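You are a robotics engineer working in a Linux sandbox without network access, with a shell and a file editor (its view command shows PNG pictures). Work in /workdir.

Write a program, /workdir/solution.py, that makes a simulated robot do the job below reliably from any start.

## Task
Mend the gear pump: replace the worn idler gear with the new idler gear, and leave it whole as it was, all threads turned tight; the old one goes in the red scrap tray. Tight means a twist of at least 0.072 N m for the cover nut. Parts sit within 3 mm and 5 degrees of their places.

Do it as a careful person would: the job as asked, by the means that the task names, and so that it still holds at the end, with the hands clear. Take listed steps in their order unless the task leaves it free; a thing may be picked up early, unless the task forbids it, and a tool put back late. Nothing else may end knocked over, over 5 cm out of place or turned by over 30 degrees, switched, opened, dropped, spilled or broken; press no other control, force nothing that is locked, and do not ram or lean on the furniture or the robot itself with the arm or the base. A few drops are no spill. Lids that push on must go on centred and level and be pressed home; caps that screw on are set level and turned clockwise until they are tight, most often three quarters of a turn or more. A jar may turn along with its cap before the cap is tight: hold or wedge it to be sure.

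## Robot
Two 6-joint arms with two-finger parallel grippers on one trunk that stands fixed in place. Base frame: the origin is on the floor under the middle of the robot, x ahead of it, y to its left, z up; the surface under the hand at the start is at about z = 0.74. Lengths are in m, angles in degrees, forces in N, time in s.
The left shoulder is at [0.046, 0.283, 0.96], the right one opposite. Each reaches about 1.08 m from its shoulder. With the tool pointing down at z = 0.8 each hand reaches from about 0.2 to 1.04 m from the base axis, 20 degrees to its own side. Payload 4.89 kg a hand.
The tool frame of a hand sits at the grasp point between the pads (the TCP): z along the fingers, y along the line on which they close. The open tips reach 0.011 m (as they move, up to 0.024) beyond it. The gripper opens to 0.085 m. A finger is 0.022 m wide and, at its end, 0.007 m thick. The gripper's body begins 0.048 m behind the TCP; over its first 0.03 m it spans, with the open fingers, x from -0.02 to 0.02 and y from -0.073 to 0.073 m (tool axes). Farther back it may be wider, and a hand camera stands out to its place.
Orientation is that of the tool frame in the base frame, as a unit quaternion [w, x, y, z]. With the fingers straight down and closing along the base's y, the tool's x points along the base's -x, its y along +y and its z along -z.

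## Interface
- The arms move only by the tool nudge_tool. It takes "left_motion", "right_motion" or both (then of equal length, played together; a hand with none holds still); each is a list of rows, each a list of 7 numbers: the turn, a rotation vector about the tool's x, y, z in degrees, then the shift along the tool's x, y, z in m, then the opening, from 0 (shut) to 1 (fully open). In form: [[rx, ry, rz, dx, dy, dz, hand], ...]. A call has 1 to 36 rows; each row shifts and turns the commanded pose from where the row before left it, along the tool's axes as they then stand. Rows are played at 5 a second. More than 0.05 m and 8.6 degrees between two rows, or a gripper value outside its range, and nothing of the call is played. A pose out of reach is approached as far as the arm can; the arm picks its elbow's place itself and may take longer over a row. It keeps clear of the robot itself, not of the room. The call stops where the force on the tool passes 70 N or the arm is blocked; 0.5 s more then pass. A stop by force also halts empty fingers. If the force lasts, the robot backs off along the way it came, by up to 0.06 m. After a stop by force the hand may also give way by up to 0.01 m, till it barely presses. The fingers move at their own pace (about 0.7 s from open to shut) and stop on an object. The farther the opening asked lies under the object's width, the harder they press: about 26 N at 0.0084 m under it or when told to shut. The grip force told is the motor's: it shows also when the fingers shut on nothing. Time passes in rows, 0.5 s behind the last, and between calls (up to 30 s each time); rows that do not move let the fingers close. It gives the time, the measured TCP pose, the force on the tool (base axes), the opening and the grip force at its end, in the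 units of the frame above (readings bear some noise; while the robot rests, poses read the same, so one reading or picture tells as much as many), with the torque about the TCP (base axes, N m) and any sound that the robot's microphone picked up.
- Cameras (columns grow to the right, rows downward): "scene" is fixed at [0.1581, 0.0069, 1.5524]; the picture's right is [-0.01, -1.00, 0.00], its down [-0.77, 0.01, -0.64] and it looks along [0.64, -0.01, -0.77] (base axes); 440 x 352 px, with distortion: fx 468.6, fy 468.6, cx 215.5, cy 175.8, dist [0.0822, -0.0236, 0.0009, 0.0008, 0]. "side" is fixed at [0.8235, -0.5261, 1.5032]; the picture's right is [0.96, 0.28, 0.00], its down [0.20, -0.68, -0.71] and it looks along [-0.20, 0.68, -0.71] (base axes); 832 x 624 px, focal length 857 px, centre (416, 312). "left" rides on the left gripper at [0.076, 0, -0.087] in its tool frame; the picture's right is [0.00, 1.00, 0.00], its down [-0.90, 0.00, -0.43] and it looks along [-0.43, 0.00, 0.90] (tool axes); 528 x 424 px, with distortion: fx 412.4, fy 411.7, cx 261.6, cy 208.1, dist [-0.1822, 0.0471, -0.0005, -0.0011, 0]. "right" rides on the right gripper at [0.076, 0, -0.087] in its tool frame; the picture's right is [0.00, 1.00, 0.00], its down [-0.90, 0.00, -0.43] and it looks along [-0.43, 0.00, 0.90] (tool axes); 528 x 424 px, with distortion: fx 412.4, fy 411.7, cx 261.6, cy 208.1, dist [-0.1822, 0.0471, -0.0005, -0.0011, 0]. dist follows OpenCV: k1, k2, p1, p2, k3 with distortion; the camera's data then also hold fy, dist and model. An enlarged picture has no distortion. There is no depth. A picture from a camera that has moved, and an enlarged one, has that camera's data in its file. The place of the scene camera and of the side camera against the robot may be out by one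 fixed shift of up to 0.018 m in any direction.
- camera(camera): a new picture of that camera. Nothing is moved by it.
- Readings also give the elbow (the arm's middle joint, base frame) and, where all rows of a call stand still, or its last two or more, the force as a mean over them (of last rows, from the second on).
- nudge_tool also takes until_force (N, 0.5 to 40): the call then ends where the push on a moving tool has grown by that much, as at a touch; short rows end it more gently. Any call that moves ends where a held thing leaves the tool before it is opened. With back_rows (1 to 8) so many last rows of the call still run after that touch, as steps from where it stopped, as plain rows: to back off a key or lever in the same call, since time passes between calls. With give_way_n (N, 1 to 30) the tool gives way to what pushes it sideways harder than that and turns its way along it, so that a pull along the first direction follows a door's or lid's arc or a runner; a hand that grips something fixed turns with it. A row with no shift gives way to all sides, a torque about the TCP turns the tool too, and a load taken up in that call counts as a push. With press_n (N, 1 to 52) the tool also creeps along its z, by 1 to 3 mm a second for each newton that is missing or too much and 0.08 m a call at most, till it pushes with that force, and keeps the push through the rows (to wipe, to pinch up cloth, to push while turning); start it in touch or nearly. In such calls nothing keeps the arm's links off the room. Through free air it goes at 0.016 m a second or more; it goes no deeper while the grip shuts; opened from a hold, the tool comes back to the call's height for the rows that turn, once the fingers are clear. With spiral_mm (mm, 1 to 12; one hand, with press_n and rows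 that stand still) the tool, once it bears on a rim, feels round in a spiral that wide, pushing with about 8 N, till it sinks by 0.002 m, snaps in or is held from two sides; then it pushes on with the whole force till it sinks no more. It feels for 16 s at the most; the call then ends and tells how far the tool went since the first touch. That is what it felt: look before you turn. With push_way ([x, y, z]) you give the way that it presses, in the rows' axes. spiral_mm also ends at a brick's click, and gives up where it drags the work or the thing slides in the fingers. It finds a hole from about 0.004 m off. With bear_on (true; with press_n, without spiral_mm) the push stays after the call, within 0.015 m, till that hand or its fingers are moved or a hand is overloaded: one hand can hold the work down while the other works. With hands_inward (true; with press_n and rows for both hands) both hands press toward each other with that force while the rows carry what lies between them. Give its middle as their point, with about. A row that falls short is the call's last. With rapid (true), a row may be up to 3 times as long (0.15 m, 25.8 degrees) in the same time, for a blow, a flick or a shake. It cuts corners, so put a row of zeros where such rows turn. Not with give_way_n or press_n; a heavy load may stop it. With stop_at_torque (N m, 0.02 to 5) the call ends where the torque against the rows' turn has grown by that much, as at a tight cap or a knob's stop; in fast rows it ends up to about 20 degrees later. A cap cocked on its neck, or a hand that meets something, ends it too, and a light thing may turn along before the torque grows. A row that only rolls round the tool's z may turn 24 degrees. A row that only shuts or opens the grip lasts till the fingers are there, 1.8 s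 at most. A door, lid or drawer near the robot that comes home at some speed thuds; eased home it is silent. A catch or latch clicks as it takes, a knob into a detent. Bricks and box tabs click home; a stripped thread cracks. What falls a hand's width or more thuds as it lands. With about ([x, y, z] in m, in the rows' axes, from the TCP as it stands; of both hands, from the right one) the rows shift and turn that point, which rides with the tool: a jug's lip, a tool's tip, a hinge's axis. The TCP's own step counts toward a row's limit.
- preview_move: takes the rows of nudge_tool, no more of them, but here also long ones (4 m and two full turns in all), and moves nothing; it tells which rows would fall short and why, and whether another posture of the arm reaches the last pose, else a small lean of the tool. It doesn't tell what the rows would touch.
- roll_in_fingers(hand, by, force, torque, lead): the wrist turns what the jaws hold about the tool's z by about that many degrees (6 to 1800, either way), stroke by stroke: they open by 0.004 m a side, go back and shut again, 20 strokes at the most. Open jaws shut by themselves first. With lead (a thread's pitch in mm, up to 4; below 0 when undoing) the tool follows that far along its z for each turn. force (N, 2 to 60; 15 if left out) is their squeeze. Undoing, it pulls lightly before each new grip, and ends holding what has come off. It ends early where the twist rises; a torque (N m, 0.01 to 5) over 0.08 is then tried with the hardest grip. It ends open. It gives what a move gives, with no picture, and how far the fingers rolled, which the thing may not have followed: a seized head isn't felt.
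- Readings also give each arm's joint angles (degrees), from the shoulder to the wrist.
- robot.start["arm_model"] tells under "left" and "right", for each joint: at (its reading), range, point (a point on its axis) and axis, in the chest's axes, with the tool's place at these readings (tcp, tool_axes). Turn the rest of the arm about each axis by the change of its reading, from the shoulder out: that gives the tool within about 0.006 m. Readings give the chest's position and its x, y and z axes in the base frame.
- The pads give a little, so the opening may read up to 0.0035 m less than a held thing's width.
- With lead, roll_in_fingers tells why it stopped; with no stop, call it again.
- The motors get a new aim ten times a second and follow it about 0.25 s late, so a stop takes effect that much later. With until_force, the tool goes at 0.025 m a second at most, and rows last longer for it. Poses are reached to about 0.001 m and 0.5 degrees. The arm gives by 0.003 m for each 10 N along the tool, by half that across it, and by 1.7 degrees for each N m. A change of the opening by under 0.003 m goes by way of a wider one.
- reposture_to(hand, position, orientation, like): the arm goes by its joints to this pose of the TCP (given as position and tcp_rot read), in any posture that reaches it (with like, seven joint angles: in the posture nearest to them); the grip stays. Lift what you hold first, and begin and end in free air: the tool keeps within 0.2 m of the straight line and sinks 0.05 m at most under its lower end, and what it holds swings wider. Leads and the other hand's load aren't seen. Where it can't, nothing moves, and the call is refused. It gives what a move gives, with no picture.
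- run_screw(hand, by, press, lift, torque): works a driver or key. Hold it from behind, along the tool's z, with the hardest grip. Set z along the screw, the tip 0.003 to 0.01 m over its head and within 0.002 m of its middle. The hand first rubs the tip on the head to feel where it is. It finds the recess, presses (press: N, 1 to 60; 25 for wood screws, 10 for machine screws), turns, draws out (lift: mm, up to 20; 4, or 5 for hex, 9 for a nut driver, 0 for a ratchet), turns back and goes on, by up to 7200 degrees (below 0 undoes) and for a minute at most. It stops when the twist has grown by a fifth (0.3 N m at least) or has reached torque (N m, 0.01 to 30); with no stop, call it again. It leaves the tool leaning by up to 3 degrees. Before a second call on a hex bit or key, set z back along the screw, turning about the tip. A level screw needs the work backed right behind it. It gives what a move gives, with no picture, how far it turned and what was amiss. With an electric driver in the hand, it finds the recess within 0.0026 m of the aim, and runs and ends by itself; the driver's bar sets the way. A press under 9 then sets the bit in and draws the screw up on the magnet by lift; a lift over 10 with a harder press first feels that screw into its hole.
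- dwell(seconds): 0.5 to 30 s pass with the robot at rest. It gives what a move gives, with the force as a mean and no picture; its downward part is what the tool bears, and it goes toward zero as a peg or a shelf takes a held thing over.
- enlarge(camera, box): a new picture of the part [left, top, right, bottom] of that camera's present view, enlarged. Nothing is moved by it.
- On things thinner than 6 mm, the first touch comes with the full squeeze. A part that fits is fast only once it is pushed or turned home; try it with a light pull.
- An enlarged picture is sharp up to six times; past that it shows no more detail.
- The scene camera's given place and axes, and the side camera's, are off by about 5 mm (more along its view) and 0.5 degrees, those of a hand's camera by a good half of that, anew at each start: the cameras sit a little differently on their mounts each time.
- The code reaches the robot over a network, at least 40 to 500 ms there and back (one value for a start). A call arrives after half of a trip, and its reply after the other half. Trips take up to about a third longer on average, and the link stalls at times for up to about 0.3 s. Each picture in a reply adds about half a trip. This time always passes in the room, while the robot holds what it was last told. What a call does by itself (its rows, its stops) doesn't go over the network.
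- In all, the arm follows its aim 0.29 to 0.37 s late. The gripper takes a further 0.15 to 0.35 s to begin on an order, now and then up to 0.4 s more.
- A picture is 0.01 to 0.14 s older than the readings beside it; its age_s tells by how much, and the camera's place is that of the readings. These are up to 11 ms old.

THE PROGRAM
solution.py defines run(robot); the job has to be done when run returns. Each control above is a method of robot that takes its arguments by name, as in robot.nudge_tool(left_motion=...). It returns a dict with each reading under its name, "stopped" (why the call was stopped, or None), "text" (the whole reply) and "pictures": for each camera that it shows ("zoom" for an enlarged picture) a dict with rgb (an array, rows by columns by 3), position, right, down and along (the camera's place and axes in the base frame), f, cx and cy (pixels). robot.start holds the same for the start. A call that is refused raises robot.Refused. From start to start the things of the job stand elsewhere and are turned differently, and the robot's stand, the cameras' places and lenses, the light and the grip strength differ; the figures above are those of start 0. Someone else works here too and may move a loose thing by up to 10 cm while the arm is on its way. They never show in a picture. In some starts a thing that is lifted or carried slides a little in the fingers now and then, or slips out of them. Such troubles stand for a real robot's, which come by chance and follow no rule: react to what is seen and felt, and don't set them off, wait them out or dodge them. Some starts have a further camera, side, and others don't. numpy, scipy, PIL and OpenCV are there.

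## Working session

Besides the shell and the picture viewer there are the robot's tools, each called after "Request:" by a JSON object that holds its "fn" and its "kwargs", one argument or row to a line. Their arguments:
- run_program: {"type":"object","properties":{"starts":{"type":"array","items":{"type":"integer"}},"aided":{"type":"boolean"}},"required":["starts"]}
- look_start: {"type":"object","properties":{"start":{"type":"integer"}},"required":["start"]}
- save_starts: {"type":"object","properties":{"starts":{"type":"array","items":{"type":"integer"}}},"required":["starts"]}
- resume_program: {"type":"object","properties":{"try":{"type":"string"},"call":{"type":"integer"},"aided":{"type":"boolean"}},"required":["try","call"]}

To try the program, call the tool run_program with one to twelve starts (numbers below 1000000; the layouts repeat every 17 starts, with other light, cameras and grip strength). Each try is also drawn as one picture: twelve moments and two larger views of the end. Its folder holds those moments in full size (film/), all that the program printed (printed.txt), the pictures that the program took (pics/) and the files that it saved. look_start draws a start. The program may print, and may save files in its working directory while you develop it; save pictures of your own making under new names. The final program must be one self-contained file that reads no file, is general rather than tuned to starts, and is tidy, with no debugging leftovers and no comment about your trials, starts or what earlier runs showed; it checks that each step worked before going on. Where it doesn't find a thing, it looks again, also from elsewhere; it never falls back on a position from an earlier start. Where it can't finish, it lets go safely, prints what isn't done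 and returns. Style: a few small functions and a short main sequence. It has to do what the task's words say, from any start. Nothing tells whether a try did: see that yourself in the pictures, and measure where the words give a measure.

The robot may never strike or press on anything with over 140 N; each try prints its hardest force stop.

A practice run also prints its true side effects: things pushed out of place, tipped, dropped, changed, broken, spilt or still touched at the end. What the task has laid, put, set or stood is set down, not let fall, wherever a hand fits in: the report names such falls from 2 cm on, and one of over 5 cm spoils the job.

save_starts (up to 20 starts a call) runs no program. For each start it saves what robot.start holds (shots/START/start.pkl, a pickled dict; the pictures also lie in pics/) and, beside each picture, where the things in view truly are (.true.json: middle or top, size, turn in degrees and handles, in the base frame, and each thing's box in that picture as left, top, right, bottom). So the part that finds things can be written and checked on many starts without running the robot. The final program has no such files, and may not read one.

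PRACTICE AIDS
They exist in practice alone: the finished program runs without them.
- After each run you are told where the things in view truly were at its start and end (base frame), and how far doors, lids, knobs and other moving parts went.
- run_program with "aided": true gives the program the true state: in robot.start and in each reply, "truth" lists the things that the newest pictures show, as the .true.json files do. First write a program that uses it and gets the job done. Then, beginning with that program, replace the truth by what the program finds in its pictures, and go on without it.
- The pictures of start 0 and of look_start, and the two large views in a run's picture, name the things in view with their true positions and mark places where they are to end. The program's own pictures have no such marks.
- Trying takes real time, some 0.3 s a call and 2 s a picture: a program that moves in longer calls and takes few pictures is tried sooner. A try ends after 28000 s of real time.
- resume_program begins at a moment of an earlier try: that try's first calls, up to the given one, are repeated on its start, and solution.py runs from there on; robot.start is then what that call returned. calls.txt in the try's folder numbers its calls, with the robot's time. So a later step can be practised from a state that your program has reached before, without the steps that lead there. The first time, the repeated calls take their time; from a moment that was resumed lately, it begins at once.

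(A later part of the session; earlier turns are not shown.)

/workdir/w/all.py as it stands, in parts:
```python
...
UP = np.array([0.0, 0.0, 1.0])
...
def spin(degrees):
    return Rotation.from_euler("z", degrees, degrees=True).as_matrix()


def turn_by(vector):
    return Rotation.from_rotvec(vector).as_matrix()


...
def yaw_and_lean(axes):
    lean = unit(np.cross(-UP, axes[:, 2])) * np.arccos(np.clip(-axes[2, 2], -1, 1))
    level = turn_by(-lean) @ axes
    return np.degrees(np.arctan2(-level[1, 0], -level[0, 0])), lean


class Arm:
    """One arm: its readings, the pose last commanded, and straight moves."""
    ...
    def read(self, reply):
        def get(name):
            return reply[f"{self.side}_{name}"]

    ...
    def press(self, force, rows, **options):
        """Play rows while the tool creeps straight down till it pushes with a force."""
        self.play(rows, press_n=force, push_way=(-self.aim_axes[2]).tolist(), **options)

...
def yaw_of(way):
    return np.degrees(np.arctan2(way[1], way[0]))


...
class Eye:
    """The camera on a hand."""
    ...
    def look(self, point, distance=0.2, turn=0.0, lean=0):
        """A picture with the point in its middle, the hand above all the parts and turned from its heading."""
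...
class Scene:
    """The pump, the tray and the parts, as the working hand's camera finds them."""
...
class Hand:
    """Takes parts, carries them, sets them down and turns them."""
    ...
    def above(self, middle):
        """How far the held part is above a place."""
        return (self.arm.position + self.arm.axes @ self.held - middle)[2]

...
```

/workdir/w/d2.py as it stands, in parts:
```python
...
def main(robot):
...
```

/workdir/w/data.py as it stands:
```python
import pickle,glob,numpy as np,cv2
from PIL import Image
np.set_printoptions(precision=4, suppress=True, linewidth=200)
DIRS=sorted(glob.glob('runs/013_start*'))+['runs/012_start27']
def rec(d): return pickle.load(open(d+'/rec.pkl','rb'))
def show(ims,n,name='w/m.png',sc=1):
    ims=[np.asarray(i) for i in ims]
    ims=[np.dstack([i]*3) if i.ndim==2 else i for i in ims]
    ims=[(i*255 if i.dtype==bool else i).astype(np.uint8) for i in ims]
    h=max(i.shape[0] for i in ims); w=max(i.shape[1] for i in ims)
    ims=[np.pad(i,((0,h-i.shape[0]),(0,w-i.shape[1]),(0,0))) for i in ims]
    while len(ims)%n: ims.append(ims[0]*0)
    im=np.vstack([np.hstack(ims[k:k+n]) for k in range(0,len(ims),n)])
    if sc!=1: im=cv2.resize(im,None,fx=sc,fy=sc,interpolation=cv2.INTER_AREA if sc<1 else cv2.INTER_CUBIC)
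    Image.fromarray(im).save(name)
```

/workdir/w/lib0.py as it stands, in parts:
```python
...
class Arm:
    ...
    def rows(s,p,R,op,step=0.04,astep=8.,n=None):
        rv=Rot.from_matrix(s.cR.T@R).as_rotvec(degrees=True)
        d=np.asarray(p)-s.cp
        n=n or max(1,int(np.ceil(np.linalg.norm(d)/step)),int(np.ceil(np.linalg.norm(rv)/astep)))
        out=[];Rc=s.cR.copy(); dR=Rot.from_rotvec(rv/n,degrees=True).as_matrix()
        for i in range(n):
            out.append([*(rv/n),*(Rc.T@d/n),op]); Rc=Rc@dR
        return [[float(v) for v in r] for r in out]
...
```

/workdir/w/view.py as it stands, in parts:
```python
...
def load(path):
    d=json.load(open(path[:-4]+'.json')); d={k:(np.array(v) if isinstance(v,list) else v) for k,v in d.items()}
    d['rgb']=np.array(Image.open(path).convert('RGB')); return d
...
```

```bash
cd /workdir && cat src/50_hand.py src/60_job.py; cat w/dbg.py; cat w/d2.py
```

```text
OVER = 0.116  # how high above the bench a part is carried
BOSS_GAP = 0.0085  # fingertips that turn a nut stay this far above the cover, clear of its boss
NUT_OPENING = 0.022


def tcp_on(ledge, axes):
    """Where the TCP is when the fingertips stand on a point."""
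    return ledge + 0.011 * abs(axes[2, 0]) * UP - TIP * axes[:, 2]


class Hand:
    """Takes parts, carries them, sets them down and turns them."""

    def __init__(self, scene):
        self.scene, self.arm, self.bench = scene, scene.eye.arm, scene.bench
        self.held, self.grasp = np.zeros(3), np.eye(3)  # the part's middle in the tool, and the tool's axes in the part

    def hindrance(self, part, ledge, axes, width):
        """What speaks against a grip; 0 if the hand reaches it, has room there and has not failed with it."""
        tcp = tcp_on(ledge, axes)
        if not self.arm.reaches(at_height(tcp, CLEAR + 0.035), axes):
            return 1000
        tried = sum(np.linalg.norm(ledge - place) < 0.008 and abs(axes[:, 1] @ way) > 0.96 for place, way in part.tried)
        return self.bench.clashes(tcp + part.gap * UP, axes, width + 0.009) + 30 * tried

    def grips(self, part):
        """The ways to grip a part as it stands or lies: a ledge, the tool's axes and a width."""
        if upright(part.axes):
            return [(part.foot + part.ledge * part.axes[:, 2], part.axes @ pointing_down(turn, -lean * spin(turn)[:, 1]),
                     part.width) for turn in range(0, 360, part.period) for lean in part.leans]
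        return [(ledge, pointing_down(yaw_of(part.axes[:, 2]) + turn), width)
                for ledge, width in part.cross_grips() for turn in (0, 180)]

    def swings(self, part, middle, axis):
        """The leaning grips, and the tool's axes after them, that stand up a part which lies on the bench."""
        for end in part.ends:
            way = end * spin(yaw_of(axis))[:, 0]
            ledge, lean = at_height(middle - way * part.radius / 3, self.scene.pump[2]), np.cross(way, UP) * np.pi / 4
            for yaw in yaw_of(way) + np.array([0, 180]):
                before, after = pointing_down(yaw, -lean), pointing_down(yaw, lean)
                if not any(self.hindrance(part, ledge, axes, 2 * part.radius) for axes in (before, after)):
                    yield ledge, before, after

    def hold(self, part, axes, width, squeeze=0.0):
        self.arm.grip(squeeze)
        if abs(self.arm.width - width) > 0.0035:
            raise Failed("the fingers did not shut on it")
        self.held, self.grasp = (part.middle - self.arm.position) @ self.arm.axes * [1, 0, 1], part.axes.T @ axes
        self.arm.holding = True

    def take(self, part, ledge, axes, width):
        """Come down round a part, feel for the ledge beside it and grip it from just above that."""
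        arm, tcp = self.arm, tcp_on(ledge, axes)
        above = tcp + max(0.034, width + 0.012) * UP
        part.tried.append((ledge, axes[:, 1]))
        arm.rise(CLEAR)
        arm.move(at_height(tcp, max(CLEAR, above[2])), axes, width + 0.009)
        arm.settle(above, axes)
        early = arm.position[2] - tcp[2] if arm.feel(tcp[2] - 0.005, 3, 0.013) else 0
        if early > max(0.007, 0.4 * width):
            raise Failed("the fingers did not come down round it")
        arm.move(tcp + (early + part.gap) * UP, axes)
        part.middle = part.middle + np.clip(early, -0.003, 0.003) * UP
        self.hold(part, axes, width)
        part.tried.pop()

    def lift(self, part):
        """Grip a part that has been found, and lift it free of what it sits in or on."""
        def cost(grip):
            yaw, lean = yaw_and_lean(grip[1])
            return self.hindrance(part, *grip) + abs(wrap(yaw - part.yaw)) / 100 + 10 * np.linalg.norm(lean)

        for seat in (nut.home for nut in self.scene.nuts):
            if isinstance(part, Nut) and upright(part.axes) and np.linalg.norm((part.middle - seat)[:2]) < 0.005:
                return self.unscrew(part, seat)
        if part.foot[2] < self.scene.pump[2] + 0.003:
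            self.bench.mark(part.middle, np.add(part.size, 0.004), 0)
        self.take(part, *min(self.grips(part), key=cost))
        if self.arm.feel(self.arm.aim[2] + part.depth + 0.004, 16, 0):
            raise Failed("it sticks")

    def fetch(self, part):
        """Find a part and lift it upright; one that lies is stood up first, where there is room for that."""
        for _ in range(5):
            self.scene.find(part)
            if upright(part.axes):
                return self.lift(part)
            flat = abs(part.axes[2, 2]) < 0.25 and part.middle[2] < self.scene.pump[2] + part.radius + 0.004
            swing = next(self.swings(part, part.middle, part.axes[:, 2]), None) if flat else None
            if swing:
                self.stand_up(part, *swing)
            else:
                self.lift(part)
                self.park(part)
        raise Failed("it does not stay upright")

    def stand_up(self, part, ledge, before, after):
        self.take(part, ledge, before, 2 * part.radius)
        self.arm.rise(self.arm.aim[2] + 0.035)
        self.lower(at_height(part.middle, ledge[2] + part.half), after, 0.015)
        self.let_go(part)

    def carry(self, part, middle, axes):
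        """Bring the held part to above a place, passing over the pump."""
        tcp = middle - axes @ self.held
        tcp[2] += self.scene.pump[2] + OVER + part.half - middle[2]
        self.arm.rise(tcp[2])
        self.arm.move(tcp, axes)

    def above(self, middle):
        """How far the held part is above a place."""
        return (self.arm.position + self.arm.axes @ self.held - middle)[2]

    def lower(self, middle, axes, start, slow=0.02):
        """Lower the held part, by feel from a start above a place, till it bears; gives how high that was."""
        self.arm.settle(middle + start * UP, axes, self.held)
        if not self.arm.feel(self.arm.aim[2] - start - 0.01, 6, slow):
            raise Failed("it found nothing to bear on")
        return self.above(middle)

    def let_go(self, part):
        arm = self.arm
        if arm.holding:
            part.middle, part.axes = arm.position + arm.axes @ self.held, arm.axes @ self.grasp.T
        arm.holding = False
        arm.grip(min(arm.width + 0.011, FULL_OPENING))

    def set_down(self, part, spot, axes):
        """Lower the held part onto a spot and let go; tells whether nothing was in the way."""
        middle = spot + (part.half if upright(part.axes) else part.radius + 0.3 * part.half * abs(part.axes[2, 2])) * UP
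        if self.lower(middle, axes, 0.045) > 0.011:
            return False
        self.let_go(part)
        return True

    def free_spot(self, part):
        """A free place for the held part and the tool's axes there, with room to take it again."""
        stance = spin(self.scene.yaw) if upright(part.axes) else part.axes
        tools = sorted((spin(turn) @ stance @ self.grasp for turn in range(0, 360, part.period)),
                       key=lambda axes: abs(wrap(yaw_and_lean(axes)[0] - part.yaw)))
        for spot in self.bench.free_spots(part.size, self.arm.position):
            for axes in tools:
                ledge = spot + part.half * UP - axes @ self.held + (TIP + part.gap) * axes[:, 2]
                roomy = upright(part.axes) or any(self.swings(part, spot, (axes @ self.grasp.T)[:, 2]))
                if roomy and not self.hindrance(part, ledge, axes, self.arm.width + 0.01):
                    return spot, axes
        raise Failed("there is no free place for it")

    def park(self, part):
        """Set the held part down on the bench."""
        for _ in range(3):
            spot, axes = self.free_spot(part)
            self.carry(part, spot, axes)
            clear = self.set_down(part, spot, axes)
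            if clear and not upright(part.axes):
                return
            self.bench.mark(spot, part.size, max(2 * part.half, 0.02))
            if clear:
                return
        raise Failed("it could not be set down")

    def insert(self, part, foot, phase):
        """Lower the held part to its place in the pump, and ease it in where it catches."""
        arm, middle, turn = self.arm, foot + part.half * UP, yaw_and_lean(self.grasp)[0]
        axes = spin(part.yaw + wrap(phase + turn - part.yaw, part.period) - turn) @ self.grasp
        self.carry(part, middle, axes)
        self.lower(middle, axes, part.depth + 0.01, np.inf)
        twists = [axes[2] * way * part.play / 3 for way in ([1] * 3 + [-1] * 6 + [1] * 3) * 2]
        wiggle = [[*twist, *(self.held - turn_by(np.radians(twist)) @ self.held), arm.opening] for twist in twists]
        for force, rows, options in ((5, wiggle, {"give_way_n": 2}), (8, arm.still(10), {"spiral_mm": 3}),
                                     (5, wiggle, {"give_way_n": 2})):
            if self.above(middle) > min(part.depth / 2, 0.007):
                arm.press(force, rows, **options)
        if self.above(middle) > 0.009:
            raise Failed("it does not go in")

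    def regrip(self, nut, seat, yaw, rise, squeeze):
        """Open, turn the hand to a yaw and grip a nut that stands a rise above its seat."""
        self.arm.holding = False
        nut.middle, nut.axes = seat + (rise + nut.half) * UP, spin(yaw)
        self.arm.move(seat + (TIP + max(BOSS_GAP, rise + nut.gap)) * UP, pointing_down(yaw), NUT_OPENING)
        self.hold(nut, pointing_down(yaw), nut.width, squeeze)

    def unscrew(self, nut, seat):
        """Turn a nut off its stud, stroke by stroke, till a light pull lifts it."""
        arm, rise = self.arm, max(nut.foot[2] - seat[2], 0)
        first, last = arm.heading(seat) - SWING, arm.heading(seat) + SWING
        yaw = first + 20 + wrap(yaw_of(nut.axes[:, 0]) - first - 20, 60)
        arm.rise(CLEAR)
        arm.move(at_height(seat, CLEAR), pointing_down(yaw), NUT_OPENING)
        while rise < 2 * THREAD:
            self.regrip(nut, seat, yaw, min(rise, THREAD), 0)
            arm.screw(yaw - last, 0)
            rise, yaw = rise + PITCH * (last - yaw) / 360, first
            if rise > THREAD - 0.0015 and not arm.feel(arm.aim[2] + 0.01, 8):
                return
        raise Failed("it did not come off")

    def free(self, part):
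        """After a mishap: set a held part down unless it is fast, and open the fingers."""
        if self.arm.holding and not self.arm.feel(self.arm.aim[2] + 0.012, 10):
            self.park(part)
        else:
            self.let_go(part)


LIGHT_GRIP = 0.007  # the opening asked for while a nut is run down
SEATED, TIGHT = 0.11, 0.17  # twists in N m, as the wrist reads them


def take_off(hand, part):
    hand.fetch(part)
    hand.park(part)


def identify(hand, _):
    hand.scene.tell_gears_apart()


def scrap(hand, gear):
    """Set the worn gear down in the middle of the tray, which is looked at again on the way."""
    scene = hand.scene
    if (gear.failures == 0 or gear.failures > 4) and scene.scrapped():
        return
    scene.find(gear)
    hand.lift(gear)
    axes = hand.arm.aim_axes
    for _ in range(3):
        aim = scene.tray
        hand.carry(gear, aim, axes)
        scene.see_tray([scene.eye.shoot()])
        if np.linalg.norm(scene.tray - aim) < 0.02:
            break
    if not hand.set_down(gear, scene.tray, axes) or not scene.scrapped():
        raise Failed("it is not in the tray")


def put_in(hand, part):
    """Set the gear or the cover in its place, and feel with the fingertips that it is home."""
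    arm = hand.arm
    hand.fetch(part)
    hand.insert(part, part.home, part.phase)
    hand.let_go(part)
    home = tcp_on(part.home + part.ledge * UP, arm.axes)[2]
    arm.feel(home - 0.005, 6)
    if arm.position[2] > home + 0.004:
        raise Failed("it is not home")


def screw_on(hand, nut):
    """Start a nut on its stud, run it down till it seats, and tighten it."""
    arm = hand.arm
    hand.fetch(nut)
    hand.insert(nut, nut.home + THREAD * UP, nut.yaw)
    arm.move(arm.aim - 0.0015 * UP, pointing_down(nut.yaw), LIGHT_GRIP)
    rise = THREAD
    while arm.screw(2 * SWING, LIGHT_GRIP, 24 if rise > 0.002 else 8.5, stop_at_torque=SEATED):
        if rise == THREAD and not arm.feel(arm.aim[2] + 0.006, 6):
            raise Failed("it did not take the thread")
        rise -= PITCH * 2 * SWING / 360
        if rise < -0.003:
            raise Failed("it does not get tight")
        hand.regrip(nut, nut.home, nut.yaw, rise, LIGHT_GRIP)
    if rise > 0.002:
        raise Failed("it binds before it is down")
    tighten(hand, nut)


def tighten(hand, nut):
    """Turn on in small steps with the hardest grip, till the twist is there or the flats force the fingers apart."""
    arm = hand.arm
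    hand.regrip(nut, nut.home, arm.nearest_yaw(nut.home, yaw_and_lean(arm.axes)[0], 60), 0, 0)
    before, twist = arm.width, 0
    for _ in range(30):
        arm.screw(2, 0)
        if (twist + arm.twist) / 2 > TIGHT or arm.width > before + 0.0014:
            return hand.let_go(nut)
        twist = arm.twist
    raise Failed("it does not get tight")


def insist(hand, step, part):
    """Do a step; where it goes wrong, free the hand, find the part again and start the step anew."""
    for part.failures in range(8):
        try:
            if part.failures:
                hand.free(part)
            return step(hand, part)
        except Failed as trouble:
            print(f"{step.__name__}, {part.name}: {trouble}")
            if isinstance(trouble, Dropped):
                part.middle = hand.scene.floor(hand.arm.position) + part.half * UP
    raise Failed(f"{part.name} failed again and again")


def withdraw(hand, part):
    """Leave nothing in the hand, and take it up and away from the work."""
    for step in (hand.free, hand.let_go, lambda _: hand.arm.rise(CLEAR + 0.1)):
        try:
            step(part)
        except Failed as trouble:
            print(f"withdrawing: {trouble}")


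def run(robot):
    try:
        scene = Scene(robot)
    except Failed as trouble:
        return print(f"Nothing is done: {trouble}.")
    hand = Hand(scene)
    steps = [(take_off, part) for part in scene.nuts + [scene.cover]]
    steps += [(identify, scene.worn), (scrap, scene.worn), (put_in, scene.new), (put_in, scene.cover)]
    steps += [(screw_on, nut) for nut in scene.nuts[::-1]] + [(scrap, scene.worn)]
    try:
        while steps:
            insist(hand, *steps[0])
            steps.pop(0)
        print("The pump is mended.")
    except Failed as trouble:
        print(f"Stopped: {trouble}. Not done:", "; ".join(f"{step.__name__}, {part.name}" for step, part in steps))
    withdraw(hand, steps[0][1] if steps else scene.worn)


# ---------------- debugging harness (not part of the final program) ----------------
import pickle, traceback, sys
np.set_printoptions(precision=4, suppress=True, linewidth=200)
LOG=open('log.txt','w')
def log(*a): print(*a,file=LOG); LOG.flush()
def mm(v): return (np.asarray(v)*1000).round(1)
class Rec:
    def __init__(s,robot): s.robot=robot; s.start=robot.start; s.Refused=robot.Refused; s.quiet=False; s.truth={}; s.t=0; s.n=0; s.upd(robot.start)
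    def upd(s,r):
        s.fresh=r.get('truth') or []
        if s.fresh: s.last=s.fresh
        for t in s.fresh: s.truth[t['name']]=t
    def __getattr__(s,n):
        def f(**kw):
            r=getattr(s.robot,n)(**kw); s.upd(r); s.t=r.get('time_s',s.t); s.n+=1
            x=[l for l in r['text'].split('\n') if not l.startswith(('left','right','chest','time','taken')) and 'times;' not in l and 'as much as was asked' not in l]
            x=[l.replace('; the commanded pose is now the measured one','')[:150] for l in x]
            if n!='camera' and not s.quiet:
                side='left' if 'left_motion' in kw or kw.get('hand')=='left' else 'right'
                R=Rotation.from_quat(np.roll(r[side+'_tcp_rot'],-1)).as_matrix(); yw,ln=yaw_and_lean(R)
                log(f"      #{s.n} t={s.t} n={len(kw.get(side+'_motion',[]))} p={mm(r[side+'_position'])} yaw={yw:.1f} lean={np.degrees(ln[:2]).round(1)} w={r[side+'_gripper_width']*1000:.1f} g={r[side+'_finger_force']} F={r.get(side+'_mean force',r[side+'_wrist_force'])} T={r[side+'_ft_torque'][2]}",{k:v for k,v in kw.items() if 'motion' not in k} or '',x or '')
            if any('heard' in l or 'left the tool' in l for l in x): log('!!!',s.t,x)
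            return r
        return f
def wrap_method(cls,name,after=None):
    old=getattr(cls,name)
    def new(self,*a,**k):
        log(f'> {name}',*[mm(x) if isinstance(x,np.ndarray) and x.shape==(3,) else '' if isinstance(x,(np.ndarray,list)) or callable(x) else x for x in a])
        out=old(self,*a,**k)
        if after: after(self,out,*a)
        return out
    new.__name__=name
    setattr(cls,name,new)
SHOTS=[]
_shoot=Eye.shoot
def shoot(self):
    p=_shoot(self); r=self.arm.robot
    SHOTS.append(dict(n=r.n,t=r.t,position=p.position,axes=p.axes,tcp=self.arm.position,tool=self.arm.axes,width=self.arm.width,truth=r.fresh)); log(f'      #{r.n} picture')
    return p
Eye.shoot=shoot
def near(job,P):
    T=[t for t in job.arm.robot.last if 'centre' in t and ('nut' in t['name'] or 'idler' in t['name'] or 'cover' in t['name'])] if hasattr(job.arm.robot,'last') else []
    if not T: return ''
    t=min(T,key=lambda t:np.linalg.norm((np.array(t['centre'])-P)[:2])); return f"{t['name']} est-true {mm((P-np.array(t['centre']))[:2])} z {t['centre'][2]} yaw {t['yaw']} tilt {t['tilt']}"
_run=run
def debug(main):
    def run(robot):
        robot=Rec(robot); JOBS.clear()
        try: main(robot)
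        except Exception: log(traceback.format_exc()); print(traceback.format_exc()[-500:])
        finally:
            state={k:v for k,v in vars(JOBS[0]).items() if k in('pump','yaw')} if JOBS else {}
            pickle.dump(dict(shots=SHOTS,**state),open('shots.pkl','wb')); print('ended at',robot.t,'s, calls',robot.n)
    return run
JOBS=[]
_init=Job.__init__
def init(self,robot): JOBS.append(self); _init(self,robot)
Job.__init__=init
# ---- data batch: tightening trials and dropped parts ----
OVER=0.116; NUT_LIFT=0.0078
def take(self, foot, axes, width, ledge=0.0, gap=0.001):
    arm = self.arm
    tcp = foot + (ledge + 0.011 * abs(axes[2, 0])) * UP - TIP * axes[:, 2]
    above = tcp + (width + 0.012) * UP
    arm.rise(CLEAR)
    arm.move(at_height(tcp, max(CLEAR, above[2])), axes, width + 0.009)
    arm.settle(above, axes)
    early = arm.position[2] - tcp[2] if arm.feel(tcp[2] - 0.005, 3, 0.003) else 0
    if arm.stopped: early = arm.position[2] - tcp[2]
    if early > 0.004:
        raise Failed("the fingers did not come down round the part")
    arm.move(tcp + (early + gap) * UP, axes)
    self.held = (foot + early * UP - arm.position) @ arm.axes * [1, 0, 1]
    arm.grip(0)
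    if abs(arm.width - width) > 0.0035:
        raise Failed("the fingers did not shut on the part")
    arm.holding = True
    log('= took',mm(self.held),mm(early),arm.width)
Job.take=take
def regrip(self,seat,yaw,rise):
    arm=self.arm; arm.holding=False
    arm.move(seat+(TIP+max(NUT_LIFT,rise+NUT_GAP))*UP,pointing_down(yaw),NUT_OPEN)
def steps(arm,d,n,tag):
    out=[]; arm.robot.quiet=True
    for k in range(n):
        arm.screw(d,0); out.append((round(yaw_and_lean(arm.axes)[0],1),arm.twist,round(arm.width*1000,1)))
    arm.robot.quiet=False; log('= ',tag,out)
def nut_yaw(job,seat):
    job.eye.shoot(); T=[t for t in job.arm.robot.fresh if t['name']=='cover nut']
    t=min(T,key=lambda t:np.linalg.norm((t['centre']-seat)[:2])); log('=  nut yaw',t['yaw'],t['centre'])
def tighten(arm):
    out=[]; arm.robot.quiet=True
    for k in range(25):
        arm.screw(2,0); out.append((round(yaw_and_lean(arm.axes)[0],1),arm.twist,round(arm.width*1000,1)))
        if len(out)>1 and out[-1][1]+out[-2][1]>0.34 or arm.width>0.0142: break
    st=[]
    for k in range(4): arm.play(arm.still()); st.append(arm.twist)
    arm.robot.quiet=False; log('=  tighten',out,'static',st)
def trials(job,seat):
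    arm=job.arm; y=yaw_and_lean(arm.aim_axes)[0]
    log('= grip force'); nut_yaw(job,seat); steps(arm,-1.5,14,'loosen original'); nut_yaw(job,seat)
    arm.screw(-30,0); arm.screw(90,0.007,8.5,stop_at_torque=0.11); nut_yaw(job,seat)
    tighten(arm); nut_yaw(job,seat)
    arm.holding=False; arm.grip(0.02); nut_yaw(job,seat); arm.move(arm.aim,pointing_down(y)); arm.grip(0)
    steps(arm,-1.5,16,'loosen mine'); nut_yaw(job,seat); arm.screw(-20,0)
    r=arm.robot.roll_in_fingers(hand=arm.side,by=120,torque=0.12,lead=1.25); arm.read(r); arm.aim,arm.aim_axes=arm.position,arm.axes; arm.opening=arm.width/FULL_OPENING
    nut_yaw(job,seat); arm.move(arm.aim,pointing_down(y),NUT_OPEN); arm.grip(0)
    steps(arm,-1.5,14,'loosen rolled'); nut_yaw(job,seat)
    arm.move(arm.aim,pointing_down(y)); arm.holding=True
def unscrew(self, stud, test=False):
    arm, seat = self.arm, self.at(*stud, COVER_TOP)
    middle = arm.heading(seat)
    yaw = arm.nearest_yaw(seat, self.yaw + 90, 180, 90 - SWING)
    self.take(seat, pointing_down(yaw), 0.013, 0, NUT_LIFT)
    seat = at_height(seat,(arm.position+arm.axes@self.held)[2]); turned=0
    if test: trials(self,seat)
    while turned < 3600:
        arm.screw(yaw - middle - SWING, 0)
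        turned, yaw = turned + middle + SWING - yaw, middle - SWING
        if turned > 1400 and not arm.feel(arm.aim[2] + 0.01, 8, 0.0015):
            self.held=np.array([0,0,TIP+NUT_GAP]); log('= off after',turned); return
        regrip(self,seat,yaw,PITCH*turned/360)
        arm.grip(0); arm.holding = True
    raise Failed("a nut did not come off")
def drop_on_way(job,foot,axes,name,rng):
    """carry, and open the fingers somewhere on the way"""
    arm=job.arm; tcp=foot-axes@job.held; h=job.pump[2]+OVER+tcp[2]-foot[2]
    arm.rise(h); rows=arm.rows_to(at_height(tcp,h),axes,0.04); u=rng.random()
    arm.holding=False; w=(arm.width+0.012)/FULL_OPENING
    if u<0.55:
        k=rng.integers(len(rows)); rows=rows[:k]+[r[:6]+[w] for r in rows[k:k+3]]; arm.play(rows)
    else:
        arm.play(rows); arm.move(tcp+rng.uniform(0.012,0.1)*UP,axes)
    arm.opening=0; arm.grip(w*FULL_OPENING); arm.play(arm.still(5))
    lost=arm.position+arm.axes@job.held; log('= dropped',name,mm((lost-job.pump)@spin(job.yaw)))
    arm.rise(CLEAR); first=len(SHOTS); before=KNOWN.get(name,[])
    job.overview()
    T={tuple(t['centre']):t for s in SHOTS[first:] for t in s['truth'] if t['name']==name}
    T=[t for c,t in T.items() if all(np.linalg.norm(np.array(c)-b)>0.004 for b in before)]
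    t=min(T,key=lambda t:np.linalg.norm((t['centre']-lost)[:2])) if T else None
    log('= landed',t and (mm((t['centre']-job.pump)@spin(job.yaw)),t['tilt'],mm(np.linalg.norm((t['centre']-lost)[:2]))))
    if t: KNOWN.setdefault(name,[]).append(np.array(t['centre']))
    P=np.array(t['centre'])+rng.normal(0,0.004,3) if t and t['centre'][2]>0.7 else at_height(lost,0.75)
    for turn in (-60,60): job.eye.look(P,0.2,arm.heading(P)+turn)
    DROPS.append(dict(name=name,first=first,lost=lost,aim=P,truth=t)); pickle.dump(DROPS,open('drops.pkl','wb'))
    return t
KNOWN={}; DROPS=[]
def main(robot):
    job=Job(robot); arm=job.arm; rng=np.random.default_rng(int(robot.start['pictures']['scene']['rgb'].sum()))
    cover_spot,_=job.free_spot(COVER_SIZE, job.pump, lambda spot: [arm.nearest_yaw(job.pump, job.yaw, 180)])
    job.bench.mark(cover_spot, COVER_SIZE, 0.02)
    for k,stud in enumerate(STUDS):
        KNOWN['cover nut']=KNOWN.get('cover nut',[])+[job.at(*s,0.096) for s in STUDS[k+1:]]
        spot,yaw=job.free_spot(np.multiply(NUT_SIZE, 1.8), job.at(*stud, 0), lambda spot: arm.heading(spot) + np.arange(SWING, -SWING - 1, -30))
        try: unscrew(job,stud,k==0)
        except Dropped: log('= real slip'); arm.grip(0.03); continue
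        job.bench.mark(spot, NUT_SIZE, 0.02)
        try: t=drop_on_way(job,spot,pointing_down(yaw),'cover nut',rng)
        except Dropped: log('= real slip'); arm.grip(0.03); continue
    axes = pointing_down(arm.nearest_yaw(job.pump, job.yaw, 180))
    job.take(job.at(0, 0, BODY_TOP), axes, 0.023, 0.008)
    if arm.feel(arm.aim[2] + 0.024, 18, 0.004): raise Failed("the cover sticks")
    t=drop_on_way(job,cover_spot,axes,'pump cover',rng)
    tray = job.tray(job.overview()[0])
    if t and t['centre'][2]<0.775:
        job.take(job.at(POCKET, 0, BODY_TOP - TEETH_TOP), axes, 0.012, TEETH_TOP)
        arm.feel(arm.aim[2] + 0.03, 15, 0.005)
        drop_on_way(job,tray,axes,'worn idler gear',rng)
    for k in range(2):
        foot=np.array(robot.truth['new idler gear']['centre'])-0.026*UP; job.eye.look(foot+0.04*UP)
        foot=np.array(robot.truth['new idler gear']['centre'])-0.026*UP
        for lean in range(0, 30, 2):
            axes = pointing_down(arm.heading(foot), arm.lean(foot, lean))
            if arm.reaches(at_height(foot, CLEAR + 0.035), axes): break
        try: job.take(foot, axes, 0.012, TEETH_TOP); break
        except Failed: log('= moved?')
    arm.feel(arm.aim[2] + 0.015, 15, 0.005)
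    drop_on_way(job,job.at(POCKET,0,0.07),axes,'new idler gear',rng)
run=debug(main)
```

```bash
cd /workdir && cat w/drops.py && ls runs | tail -30 && ls runs/$(ls runs | tail -1) && python3 -c "
import pickle
s=pickle.load(open('shots/0/start.pkl','rb'));print(s.keys())"
```

```text
import sys; sys.path.insert(0,'w')
from data import *
import json,os
exec(open('src/10_arm.py').read()+open('src/20_picture.py').read()+open('src/30_parts.py').read())
def pictures(d):
    S=pickle.load(open(d+'/shots.pkl','rb')); fs=sorted([f for f in glob.glob(d+'/pics/*.png') if not os.path.basename(f).startswith('000')],key=lambda f:int(os.path.basename(f).split('_')[0]))
    assert len(fs)==len(S['shots']),(len(fs),len(S['shots']))
    def get(k):
        j=json.load(open(fs[k][:-3]+'json')); j['rgb']=np.array(Image.open(fs[k]).convert('RGB')); p=Picture(j); p.position,p.axes=S['shots'][k]['position'],S['shots'][k]['axes']; p.truth=S['shots'][k]['truth']; return p
    return S,get
def drops(word,runs='016'):
    for d in sorted(glob.glob(f'runs/{runs}_start*')):
        S,get=pictures(d)
        for D in pickle.load(open(d+'/drops.pkl','rb')):
            if word in D['name']: yield d,S,get,D
def crop(p,P,h=0.05,n=200):
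    u=p.pixels(np.array(P)); r=h*412/np.linalg.norm(P-p.position)
    M=np.array([[2*r/n,0,u[0]-r],[0,2*r/n,u[1]-r]]); return cv2.warpAffine(p.rgb,M,(n,n),flags=cv2.INTER_CUBIC|cv2.WARP_INVERSE_MAP).clip(0,255)
013_start24
013_start25
013_start26
013_start28
013_start29
014_start0
014_start10
014_start17
014_start2
014_start20
014_start24
014_start25
014_start28
014_start29
014_start32
014_start6
014_start8
015_start6
016_start0
016_start11
016_start12
016_start13
016_start14
016_start17
016_start25
016_start3
016_start4
016_start5
016_start7
016_start9
calls.txt
drops.pkl
film
film.png
log.txt
pics
printed.txt
shots.pkl
solution.py
dict_keys(['stopped', 'text', 'time_s', 'left_position', 'left_tcp_rot', 'left_wrist_force', 'left_ft_torque', 'left_gripper_width', 'left_finger_force', 'left_joint angles', 'left_elbow', 'right_position', 'right_tcp_rot', 'right_wrist_force', 'right_ft_torque', 'right_gripper_width', 'right_finger_force', 'right_joint angles', 'right_elbow', 'chest position', 'chest axes', 'pictures', 'arm_model'])
```

```bash
cd /workdir && cp w/dbg.py w/dbg_v1.py && cat > w/dbg.py <<'EOF'


# ---------------- debugging harness (not part of the final program) ----------------
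import pickle, traceback, sys
np.set_printoptions(precision=4, suppress=True, linewidth=200)
LOG=open('log.txt','w')
def log(*a): print(*a,file=LOG); LOG.flush()
def mm(v): return (np.asarray(v)*1000).round(1)
class Rec:
    def __init__(s,robot): s.robot=robot; s.start=robot.start; s.Refused=robot.Refused; s.truth={}; s.t=0; s.n=0; s.last=[]; s.upd(robot.start)
    def upd(s,r):
        s.fresh=r.get('truth') or []
        if s.fresh: s.last=s.fresh
    def __getattr__(s,n):
        def f(**kw):
            r=getattr(s.robot,n)(**kw); s.upd(r); s.t=r.get('time_s',s.t); s.n+=1
            x=[l for l in r['text'].split('\n') if not l.startswith(('left','right','chest','time','taken')) and 'times;' not in l and 'as much as was asked' not in l]
            x=[l.replace('; the commanded pose is now the measured one','')[:150] for l in x]
            if n!='camera':
                side='left' if 'left_motion' in kw or kw.get('hand')=='left' else 'right'
                R=Rotation.from_quat(np.roll(r[side+'_tcp_rot'],-1)).as_matrix(); yw,ln=yaw_and_lean(R)
                log(f"      #{s.n} t={s.t} n={len(kw.get(side+'_motion',[]))} p={mm(r[side+'_position'])} yaw={yw:.1f} lean={np.degrees(ln[:2]).round(1)} w={r[side+'_gripper_width']*1000:.1f} g={r[side+'_finger_force']} F={r.get(side+'_mean force',r[side+'_wrist_force'])} T={r[side+'_ft_torque'][2]}",{k:v for k,v in kw.items() if 'motion' not in k and k!='push_way'} or '',x or '')
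            if any('heard' in l or 'left the tool' in l for l in x): log('!!!',s.t,x)
            return r
        return f
def brief(x):
    if isinstance(x,Part): return x.name
    if isinstance(x,np.ndarray) and x.shape==(3,): return mm(x)
    if isinstance(x,np.ndarray) and x.shape==(3,3): y,l=yaw_and_lean(x); return f'<{y:.0f} {np.degrees(np.linalg.norm(l)):.0f}>'
    if isinstance(x,(np.ndarray,list,Hand)) or callable(x): return ''
    if isinstance(x,(float,np.floating)): return round(float(x),4)
    return x
def wrapped(old,after=None,mark='>'):
    def new(*a,**k):
        log(f'{mark} {old.__name__}',*[brief(x) for x in a[1:]])
        out=old(*a,**k)
        if after: after(out,*a)
        return out
    new.__name__=old.__name__
    return new
def wrap_method(cls,name,after=None): setattr(cls,name,wrapped(getattr(cls,name),after,'  >'))
SHOTS=[]; STATE={}
_shoot=Eye.shoot
def shoot(self):
    p=_shoot(self); r=self.arm.robot
    SHOTS.append(dict(n=r.n,t=r.t,position=p.position,axes=p.axes,tcp=self.arm.position,tool=self.arm.axes,width=self.arm.width,truth=r.fresh)); log(f'      #{r.n} picture {len(SHOTS)-1}')
    return p
Eye.shoot=shoot
def near(robot,part):
    word={Nut:'nut',Cover:'pump cover',Gear:'idler'}[type(part)]; P=part.middle
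    T=[t for t in robot.last if 'centre' in t and word in t['name']]
    mine=f"mine {mm(P)} tilt {np.degrees(np.arccos(np.clip(part.axes[2,2],-1,1))):.0f} yaw {yaw_of(part.axes[:,0]):.0f}"
    if not T: return mine
    t=min(T,key=lambda t:np.linalg.norm((np.array(t['centre'])-P)[:2])); return f"{mine} | {t['name']} est-true {mm(P-np.array(t['centre']))} yaw {t['yaw']} tilt {t['tilt']}"
wrap_method(Scene,'examine',lambda out,s,part,around: log('  = examined',out,near(s.eye.arm.robot,part)))
wrap_method(Scene,'changes',lambda out,s,part: log('  = changes',[list(mm((p-s.pump)@spin(s.yaw))[:2].round()) for p in out[:8]]))
wrap_method(Scene,'scrapped',lambda out,s: log('  = scrapped',out,mm(s.tray)))
wrap_method(Scene,'measure',lambda out,s,p: (log('  = pump',mm(s.pump),s.yaw),STATE.update(pump=s.pump,yaw=s.yaw)))
wrap_method(Scene,'tell_gears_apart',lambda out,s: log('  = gears',mm(s.worn.home),s.drive.phase,s.new.phase,near(s.eye.arm.robot,s.new)))
wrap_method(Hand,'lower',lambda out,*a: log('  = bore at',mm(out)))
wrap_method(Hand,'hold',lambda out,s,*a: log('  = held',mm(s.held)))
wrap_method(Hand,'insert',lambda out,s,part,foot,ph: log('  = inserted',mm(s.above(foot+part.half*UP))))
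for _n in ('take','stand_up','carry','let_go','park','unscrew','free','set_down'): wrap_method(Hand,_n)
for _n in ('take_off','identify','scrap','put_in','screw_on','tighten'): globals()[_n]=wrapped(globals()[_n],None,'>>')
_print=print
def print(*a,**k):
    _print(*a,**k)
    if 'file' not in k: _print('PRINT',*a,file=LOG); LOG.flush()
def debug(main):
    def run(robot):
        robot=Rec(robot)
        try: main(robot)
        except Exception: log(traceback.format_exc()); _print(traceback.format_exc()[-700:])
        finally:
            pickle.dump(dict(shots=SHOTS,**STATE),open('shots.pkl','wb')); _print('ended at',robot.t,'s, calls',robot.n)
    return run
run=debug(run)
EOF
cat > w/smoke.py <<'EOF'
"""Offline smoke test: a kinematic stand-in for the robot, real pictures for the first looks."""
import sys,pickle,glob,os,json,time
import numpy as np
from PIL import Image
src=''.join(open(f).read() for f in sorted(glob.glob('/workdir/src/*.py')))+open('/workdir/w/dbg.py').read()
n=int(sys.argv[1]); d=f'/workdir/runs/016_start{n}'
os.makedirs('/tmp/smoke',exist_ok=True); os.chdir('/tmp/smoke'); open('all.py','w').write(src)
exec(compile(src,'/tmp/smoke/all.py','exec'))
S=pickle.load(open(d+'/shots.pkl','rb')); fs=sorted([f for f in glob.glob(d+'/pics/*.png') if not os.path.basename(f).startswith('000')],key=lambda f:int(os.path.basename(f).split('_')[0]))
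class Fake:
    class Refused(Exception): pass
    def __init__(s):
        s.start=pickle.load(open(f'/workdir/shots/{n}/start.pkl','rb')); s.r={k:v for k,v in s.start.items() if k!='pictures'}; s.k=0; s.w=0.013; s.strokes=0
    def camera(s,camera):
        k=min(s.k,len(fs)-1) if s.k<8 else 1+(s.k-8)%7; s.k+=1
        j=json.load(open(fs[k][:-3]+'json')); j['rgb']=np.array(Image.open(fs[k]).convert('RGB'))
        if s.k<=8: log('   pose diff',mm(np.array(s.r[camera+'_position'])-S['shots'][k]['tcp']))
        if s.k<=8:
            s.r[camera+'_position']=list(S['shots'][k]['tcp']); s.r[camera+'_tcp_rot']=list(np.roll(Rotation.from_matrix(S['shots'][k]['tool']).as_quat(),1)); A=ARMS[camera]; A.read(s.r); A.aim,A.aim_axes=A.position,A.axes
        return dict(pictures={camera:j},text='',stopped=None)
    def nudge_tool(s,**kw):
        side='left' if 'left_motion' in kw else 'right'; rows=kw[side+'_motion']; assert 1<=len(rows)<=36
        p=np.array(s.r[side+'_position']); R=Rotation.from_quat(np.roll(s.r[side+'_tcp_rot'],-1)).as_matrix(); p0=p.copy()
        for row in rows:
            assert 0<=row[6]<=1,row
            roll=abs(row[0])+abs(row[1])<1e-9
            assert np.linalg.norm(row[3:6])<=0.05 and np.linalg.norm(row[:3])<=(24.001 if roll else 8.6),row
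            p=p+R@row[3:6]; R=R@turn_by(np.radians(row[:3]))
        stopped=None; f=kw.get('until_force')
        if f and p[2]<p0[2]: stopped='stopped by touch'; p[2]+=0.005 if f==3 or not ARMS[side].holding else 0.01
        if f==6 and p[2]>p0[2]: stopped='stopped by touch'; p=p0
        if 'stop_at_torque' in kw:
            s.strokes+=1
            if s.strokes%7==0: stopped='stopped by torque'
        s.r.update({side+'_position':list(p),side+'_tcp_rot':list(np.roll(Rotation.from_matrix(R).as_quat(),1)),side+'_gripper_width':max(rows[-1][6]*0.085,s.w),side+'_ft_torque':[0,0,0.2],'stopped':stopped,'text':'','time_s':s.r['time_s']+len(rows)*0.2+0.7})
        return dict(s.r)
ARMS={}
_i=Arm.__init__
def init(s,robot,side): _i(s,robot,side); ARMS[side]=s
Arm.__init__=init
fake=Fake()
_h=Hand.hold
def hold(s,part,axes,width,squeeze=0.0): fake.w=width; return _h(s,part,axes,width,squeeze)
Hand.hold=hold
def ex(s,part,around):
    for turn in (-60,60): s.eye.look(around,0.2,turn)
    log('  = examine',part.name,near(s.eye.arm.robot,part)); return True
Scene.examine=ex
_t=Scene.tell_gears_apart
def tga(s):
    global rust
    r=rust; rust=lambda p,q: 1.0*((q-s.pump)@spin(s.yaw)[:,0]>0); _t(s); rust=r
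    T=[t for k in (1,2) for t in S['shots'][k]['truth'] if t['name']=='new idler gear']
    print('new gear est-true',mm(s.new.middle-T[0]['centre']) if T else None)
Scene.tell_gears_apart=tga
C=[0]
def sc(s): C[0]+=1; return C[0]>1
Scene.scrapped=sc
_s=Scene.see_tray
Scene.see_tray=lambda s,p: _s(s,s.first[:2])
t=time.time(); run(fake); print('cpu',time.time()-t)
EOF
for n in 0 3; do python3 w/smoke.py $n; done; grep -v '#' /tmp/smoke/log.txt | head -70
```

```text
new gear est-true [-0.6 -0.9 -0.5]
The pump is mended.
ended at 827.5000000000061 s, calls 351
cpu 4.780546426773071
new gear est-true [ 0.1 -0.1  0.2]
The pump is mended.
ended at 826.1000000000062 s, calls 351
cpu 5.2328948974609375
   pose diff [ 0.7  0.3 -1.5]
   pose diff [0.2 0.1 1.1]
   pose diff [-0.2 -0.3 -0.2]
   pose diff [-0.8  0.1 -0.2]
   pose diff [0.8 1.  0. ]
   pose diff [ 0.2 -0.2 -0.1]
   pose diff [-0.5  0.3 -0. ]
   pose diff [-0.5  0.6  0.4]
  > measure 
  = pump [570.1 411.9 740.2] -0.05540023273604798
>> take_off nut 1
  > unscrew nut 1 [610.2 441.9 826.2]
  > hold nut 1 <-90 0> 0.013 0
  = held [ 0.  -0.  22.3]
  > hold nut 1 <-134 0> 0.013 0
  = held [-0.  -0.  21.4]
  > hold nut 1 <-134 0> 0.013 0
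  = held [ 0.   0.  20.4]
  > hold nut 1 <-134 0> 0.013 0
  = held [-0.  -0.  19.3]
  > hold nut 1 <-134 0> 0.013 0
  = held [ 0.   0.  18.3]
  > hold nut 1 <-134 0> 0.013 0
  = held [-0.  -0.  17.2]
  > park nut 1
  > carry nut 1 [694.1 447.9 740.2] <-120 0>
  > set_down nut 1 [694.1 447.9 740.2] <-120 0>
  > lower [694.1 447.9 750.2] <-120 0> 0.045
  = bore at 0.0
  > let_go nut 1
>> take_off nut 2
  > unscrew nut 2 [530.1 381.9 826.2]
  > hold nut 2 <-90 0> 0.013 0
  = held [ 0.  -0.  22.3]
  > hold nut 2 <-138 0> 0.013 0
  = held [ 0.   0.  21.4]
  > hold nut 2 <-138 0> 0.013 0
  = held [-0.  -0.  20.4]
  > hold nut 2 <-138 0> 0.013 0
  = held [ 0.   0.  19.3]
  > hold nut 2 <-138 0> 0.013 0
  = held [-0.  -0.  18.3]
  > hold nut 2 <-138 0> 0.013 0
  = held [ 0.   0.  17.3]
  > park nut 2
  > carry nut 2 [466.1 499.9 740.2] <180 0>
  > set_down nut 2 [466.1 499.9 740.2] <180 0>
  > lower [466.1 499.9 750.2] <180 0> 0.045
  = bore at 0.0
  > let_go nut 2
>> take_off nut 3
  > unscrew nut 3 [610.1 381.9 826.2]
  > hold nut 3 <-90 0> 0.013 0
  = held [-0.   0.  22.3]
  > hold nut 3 <-140 0> 0.013 0
  = held [-0.  -0.  21.4]
  > hold nut 3 <-140 0> 0.013 0
  = held [ 0.   0.  20.4]
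  > hold nut 3 <-140 0> 0.013 0
  = held [-0.  -0.  19.3]
  > hold nut 3 <-140 0> 0.013 0
  = held [ 0.   0.  18.3]
  > hold nut 3 <-140 0> 0.013 0
  = held [-0.  -0.  17.3]
  > park nut 3
  > carry nut 3 [694.1 371.9 740.2] <120 0>
  > set_down nut 3 [694.1 371.9 740.2] <120 0>
  > lower [694.1 371.9 750.2] <120 0> 0.045
  = bore at 0.0
  > let_go nut 3
```

```bash
cd /workdir && for n in 4 5 7 9 11 12 13 14; do python3 w/smoke.py $n | tr '\n' ' '; echo; grep -A1 'park the cover' /tmp/smoke/log.txt | tail -1; done; cat src/*.py w/dbg.py > solution.py
```

```text
new gear est-true [-0.5 -0.1 -0.2] The pump is mended. ended at 824.9000000000061 s, calls 351 cpu 4.860709190368652 
  > carry the cover [ 818.5 -221.1  739.8] <-45 0>
new gear est-true [ 0.  -1.2 -0.2] The pump is mended. ended at 821.7000000000063 s, calls 351 cpu 5.056922912597656 
  > carry the cover [482.  403.8 739.8] <-0 0>
new gear est-true [-0.9 -1.2 -0.2] The pump is mended. ended at 827.5000000000065 s, calls 351 cpu 5.0882484912872314 
  > carry the cover [ 811.1 -228.2  739.8] <-45 0>
new gear est-true [ 0.1 -1.  -0.6] The pump is mended. ended at 819.7000000000061 s, calls 351 cpu 5.227690935134888 
  > carry the cover [790.1 342.  739.4] <0 0>
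new gear est-true [ 0.2 -0.2 -0.4] The pump is mended. ended at 828.7000000000064 s, calls 351 cpu 5.361927032470703 
  > carry the cover [472.2 671.8 739.6] <-0 0>
new gear est-true [ 0.2 -1.2 -0.1] The pump is mended. ended at 822.700000000006 s, calls 351 cpu 4.987475156784058 
  > carry the cover [840.2 325.8 739.9] <-0 0>
new gear est-true [ 0.  -1.   0.3] The pump is mended. ended at 816.3000000000062 s, calls 351 cpu 4.726033449172974 
  > carry the cover [832.  590.  740.3] <0 0>
new gear est-true [ 0.1 -1.1  0. ] The pump is mended. ended at 821.9000000000059 s, calls 351 cpu 5.028246879577637 
  > carry the cover [872.1 575.9 740. ] <180 0>
```

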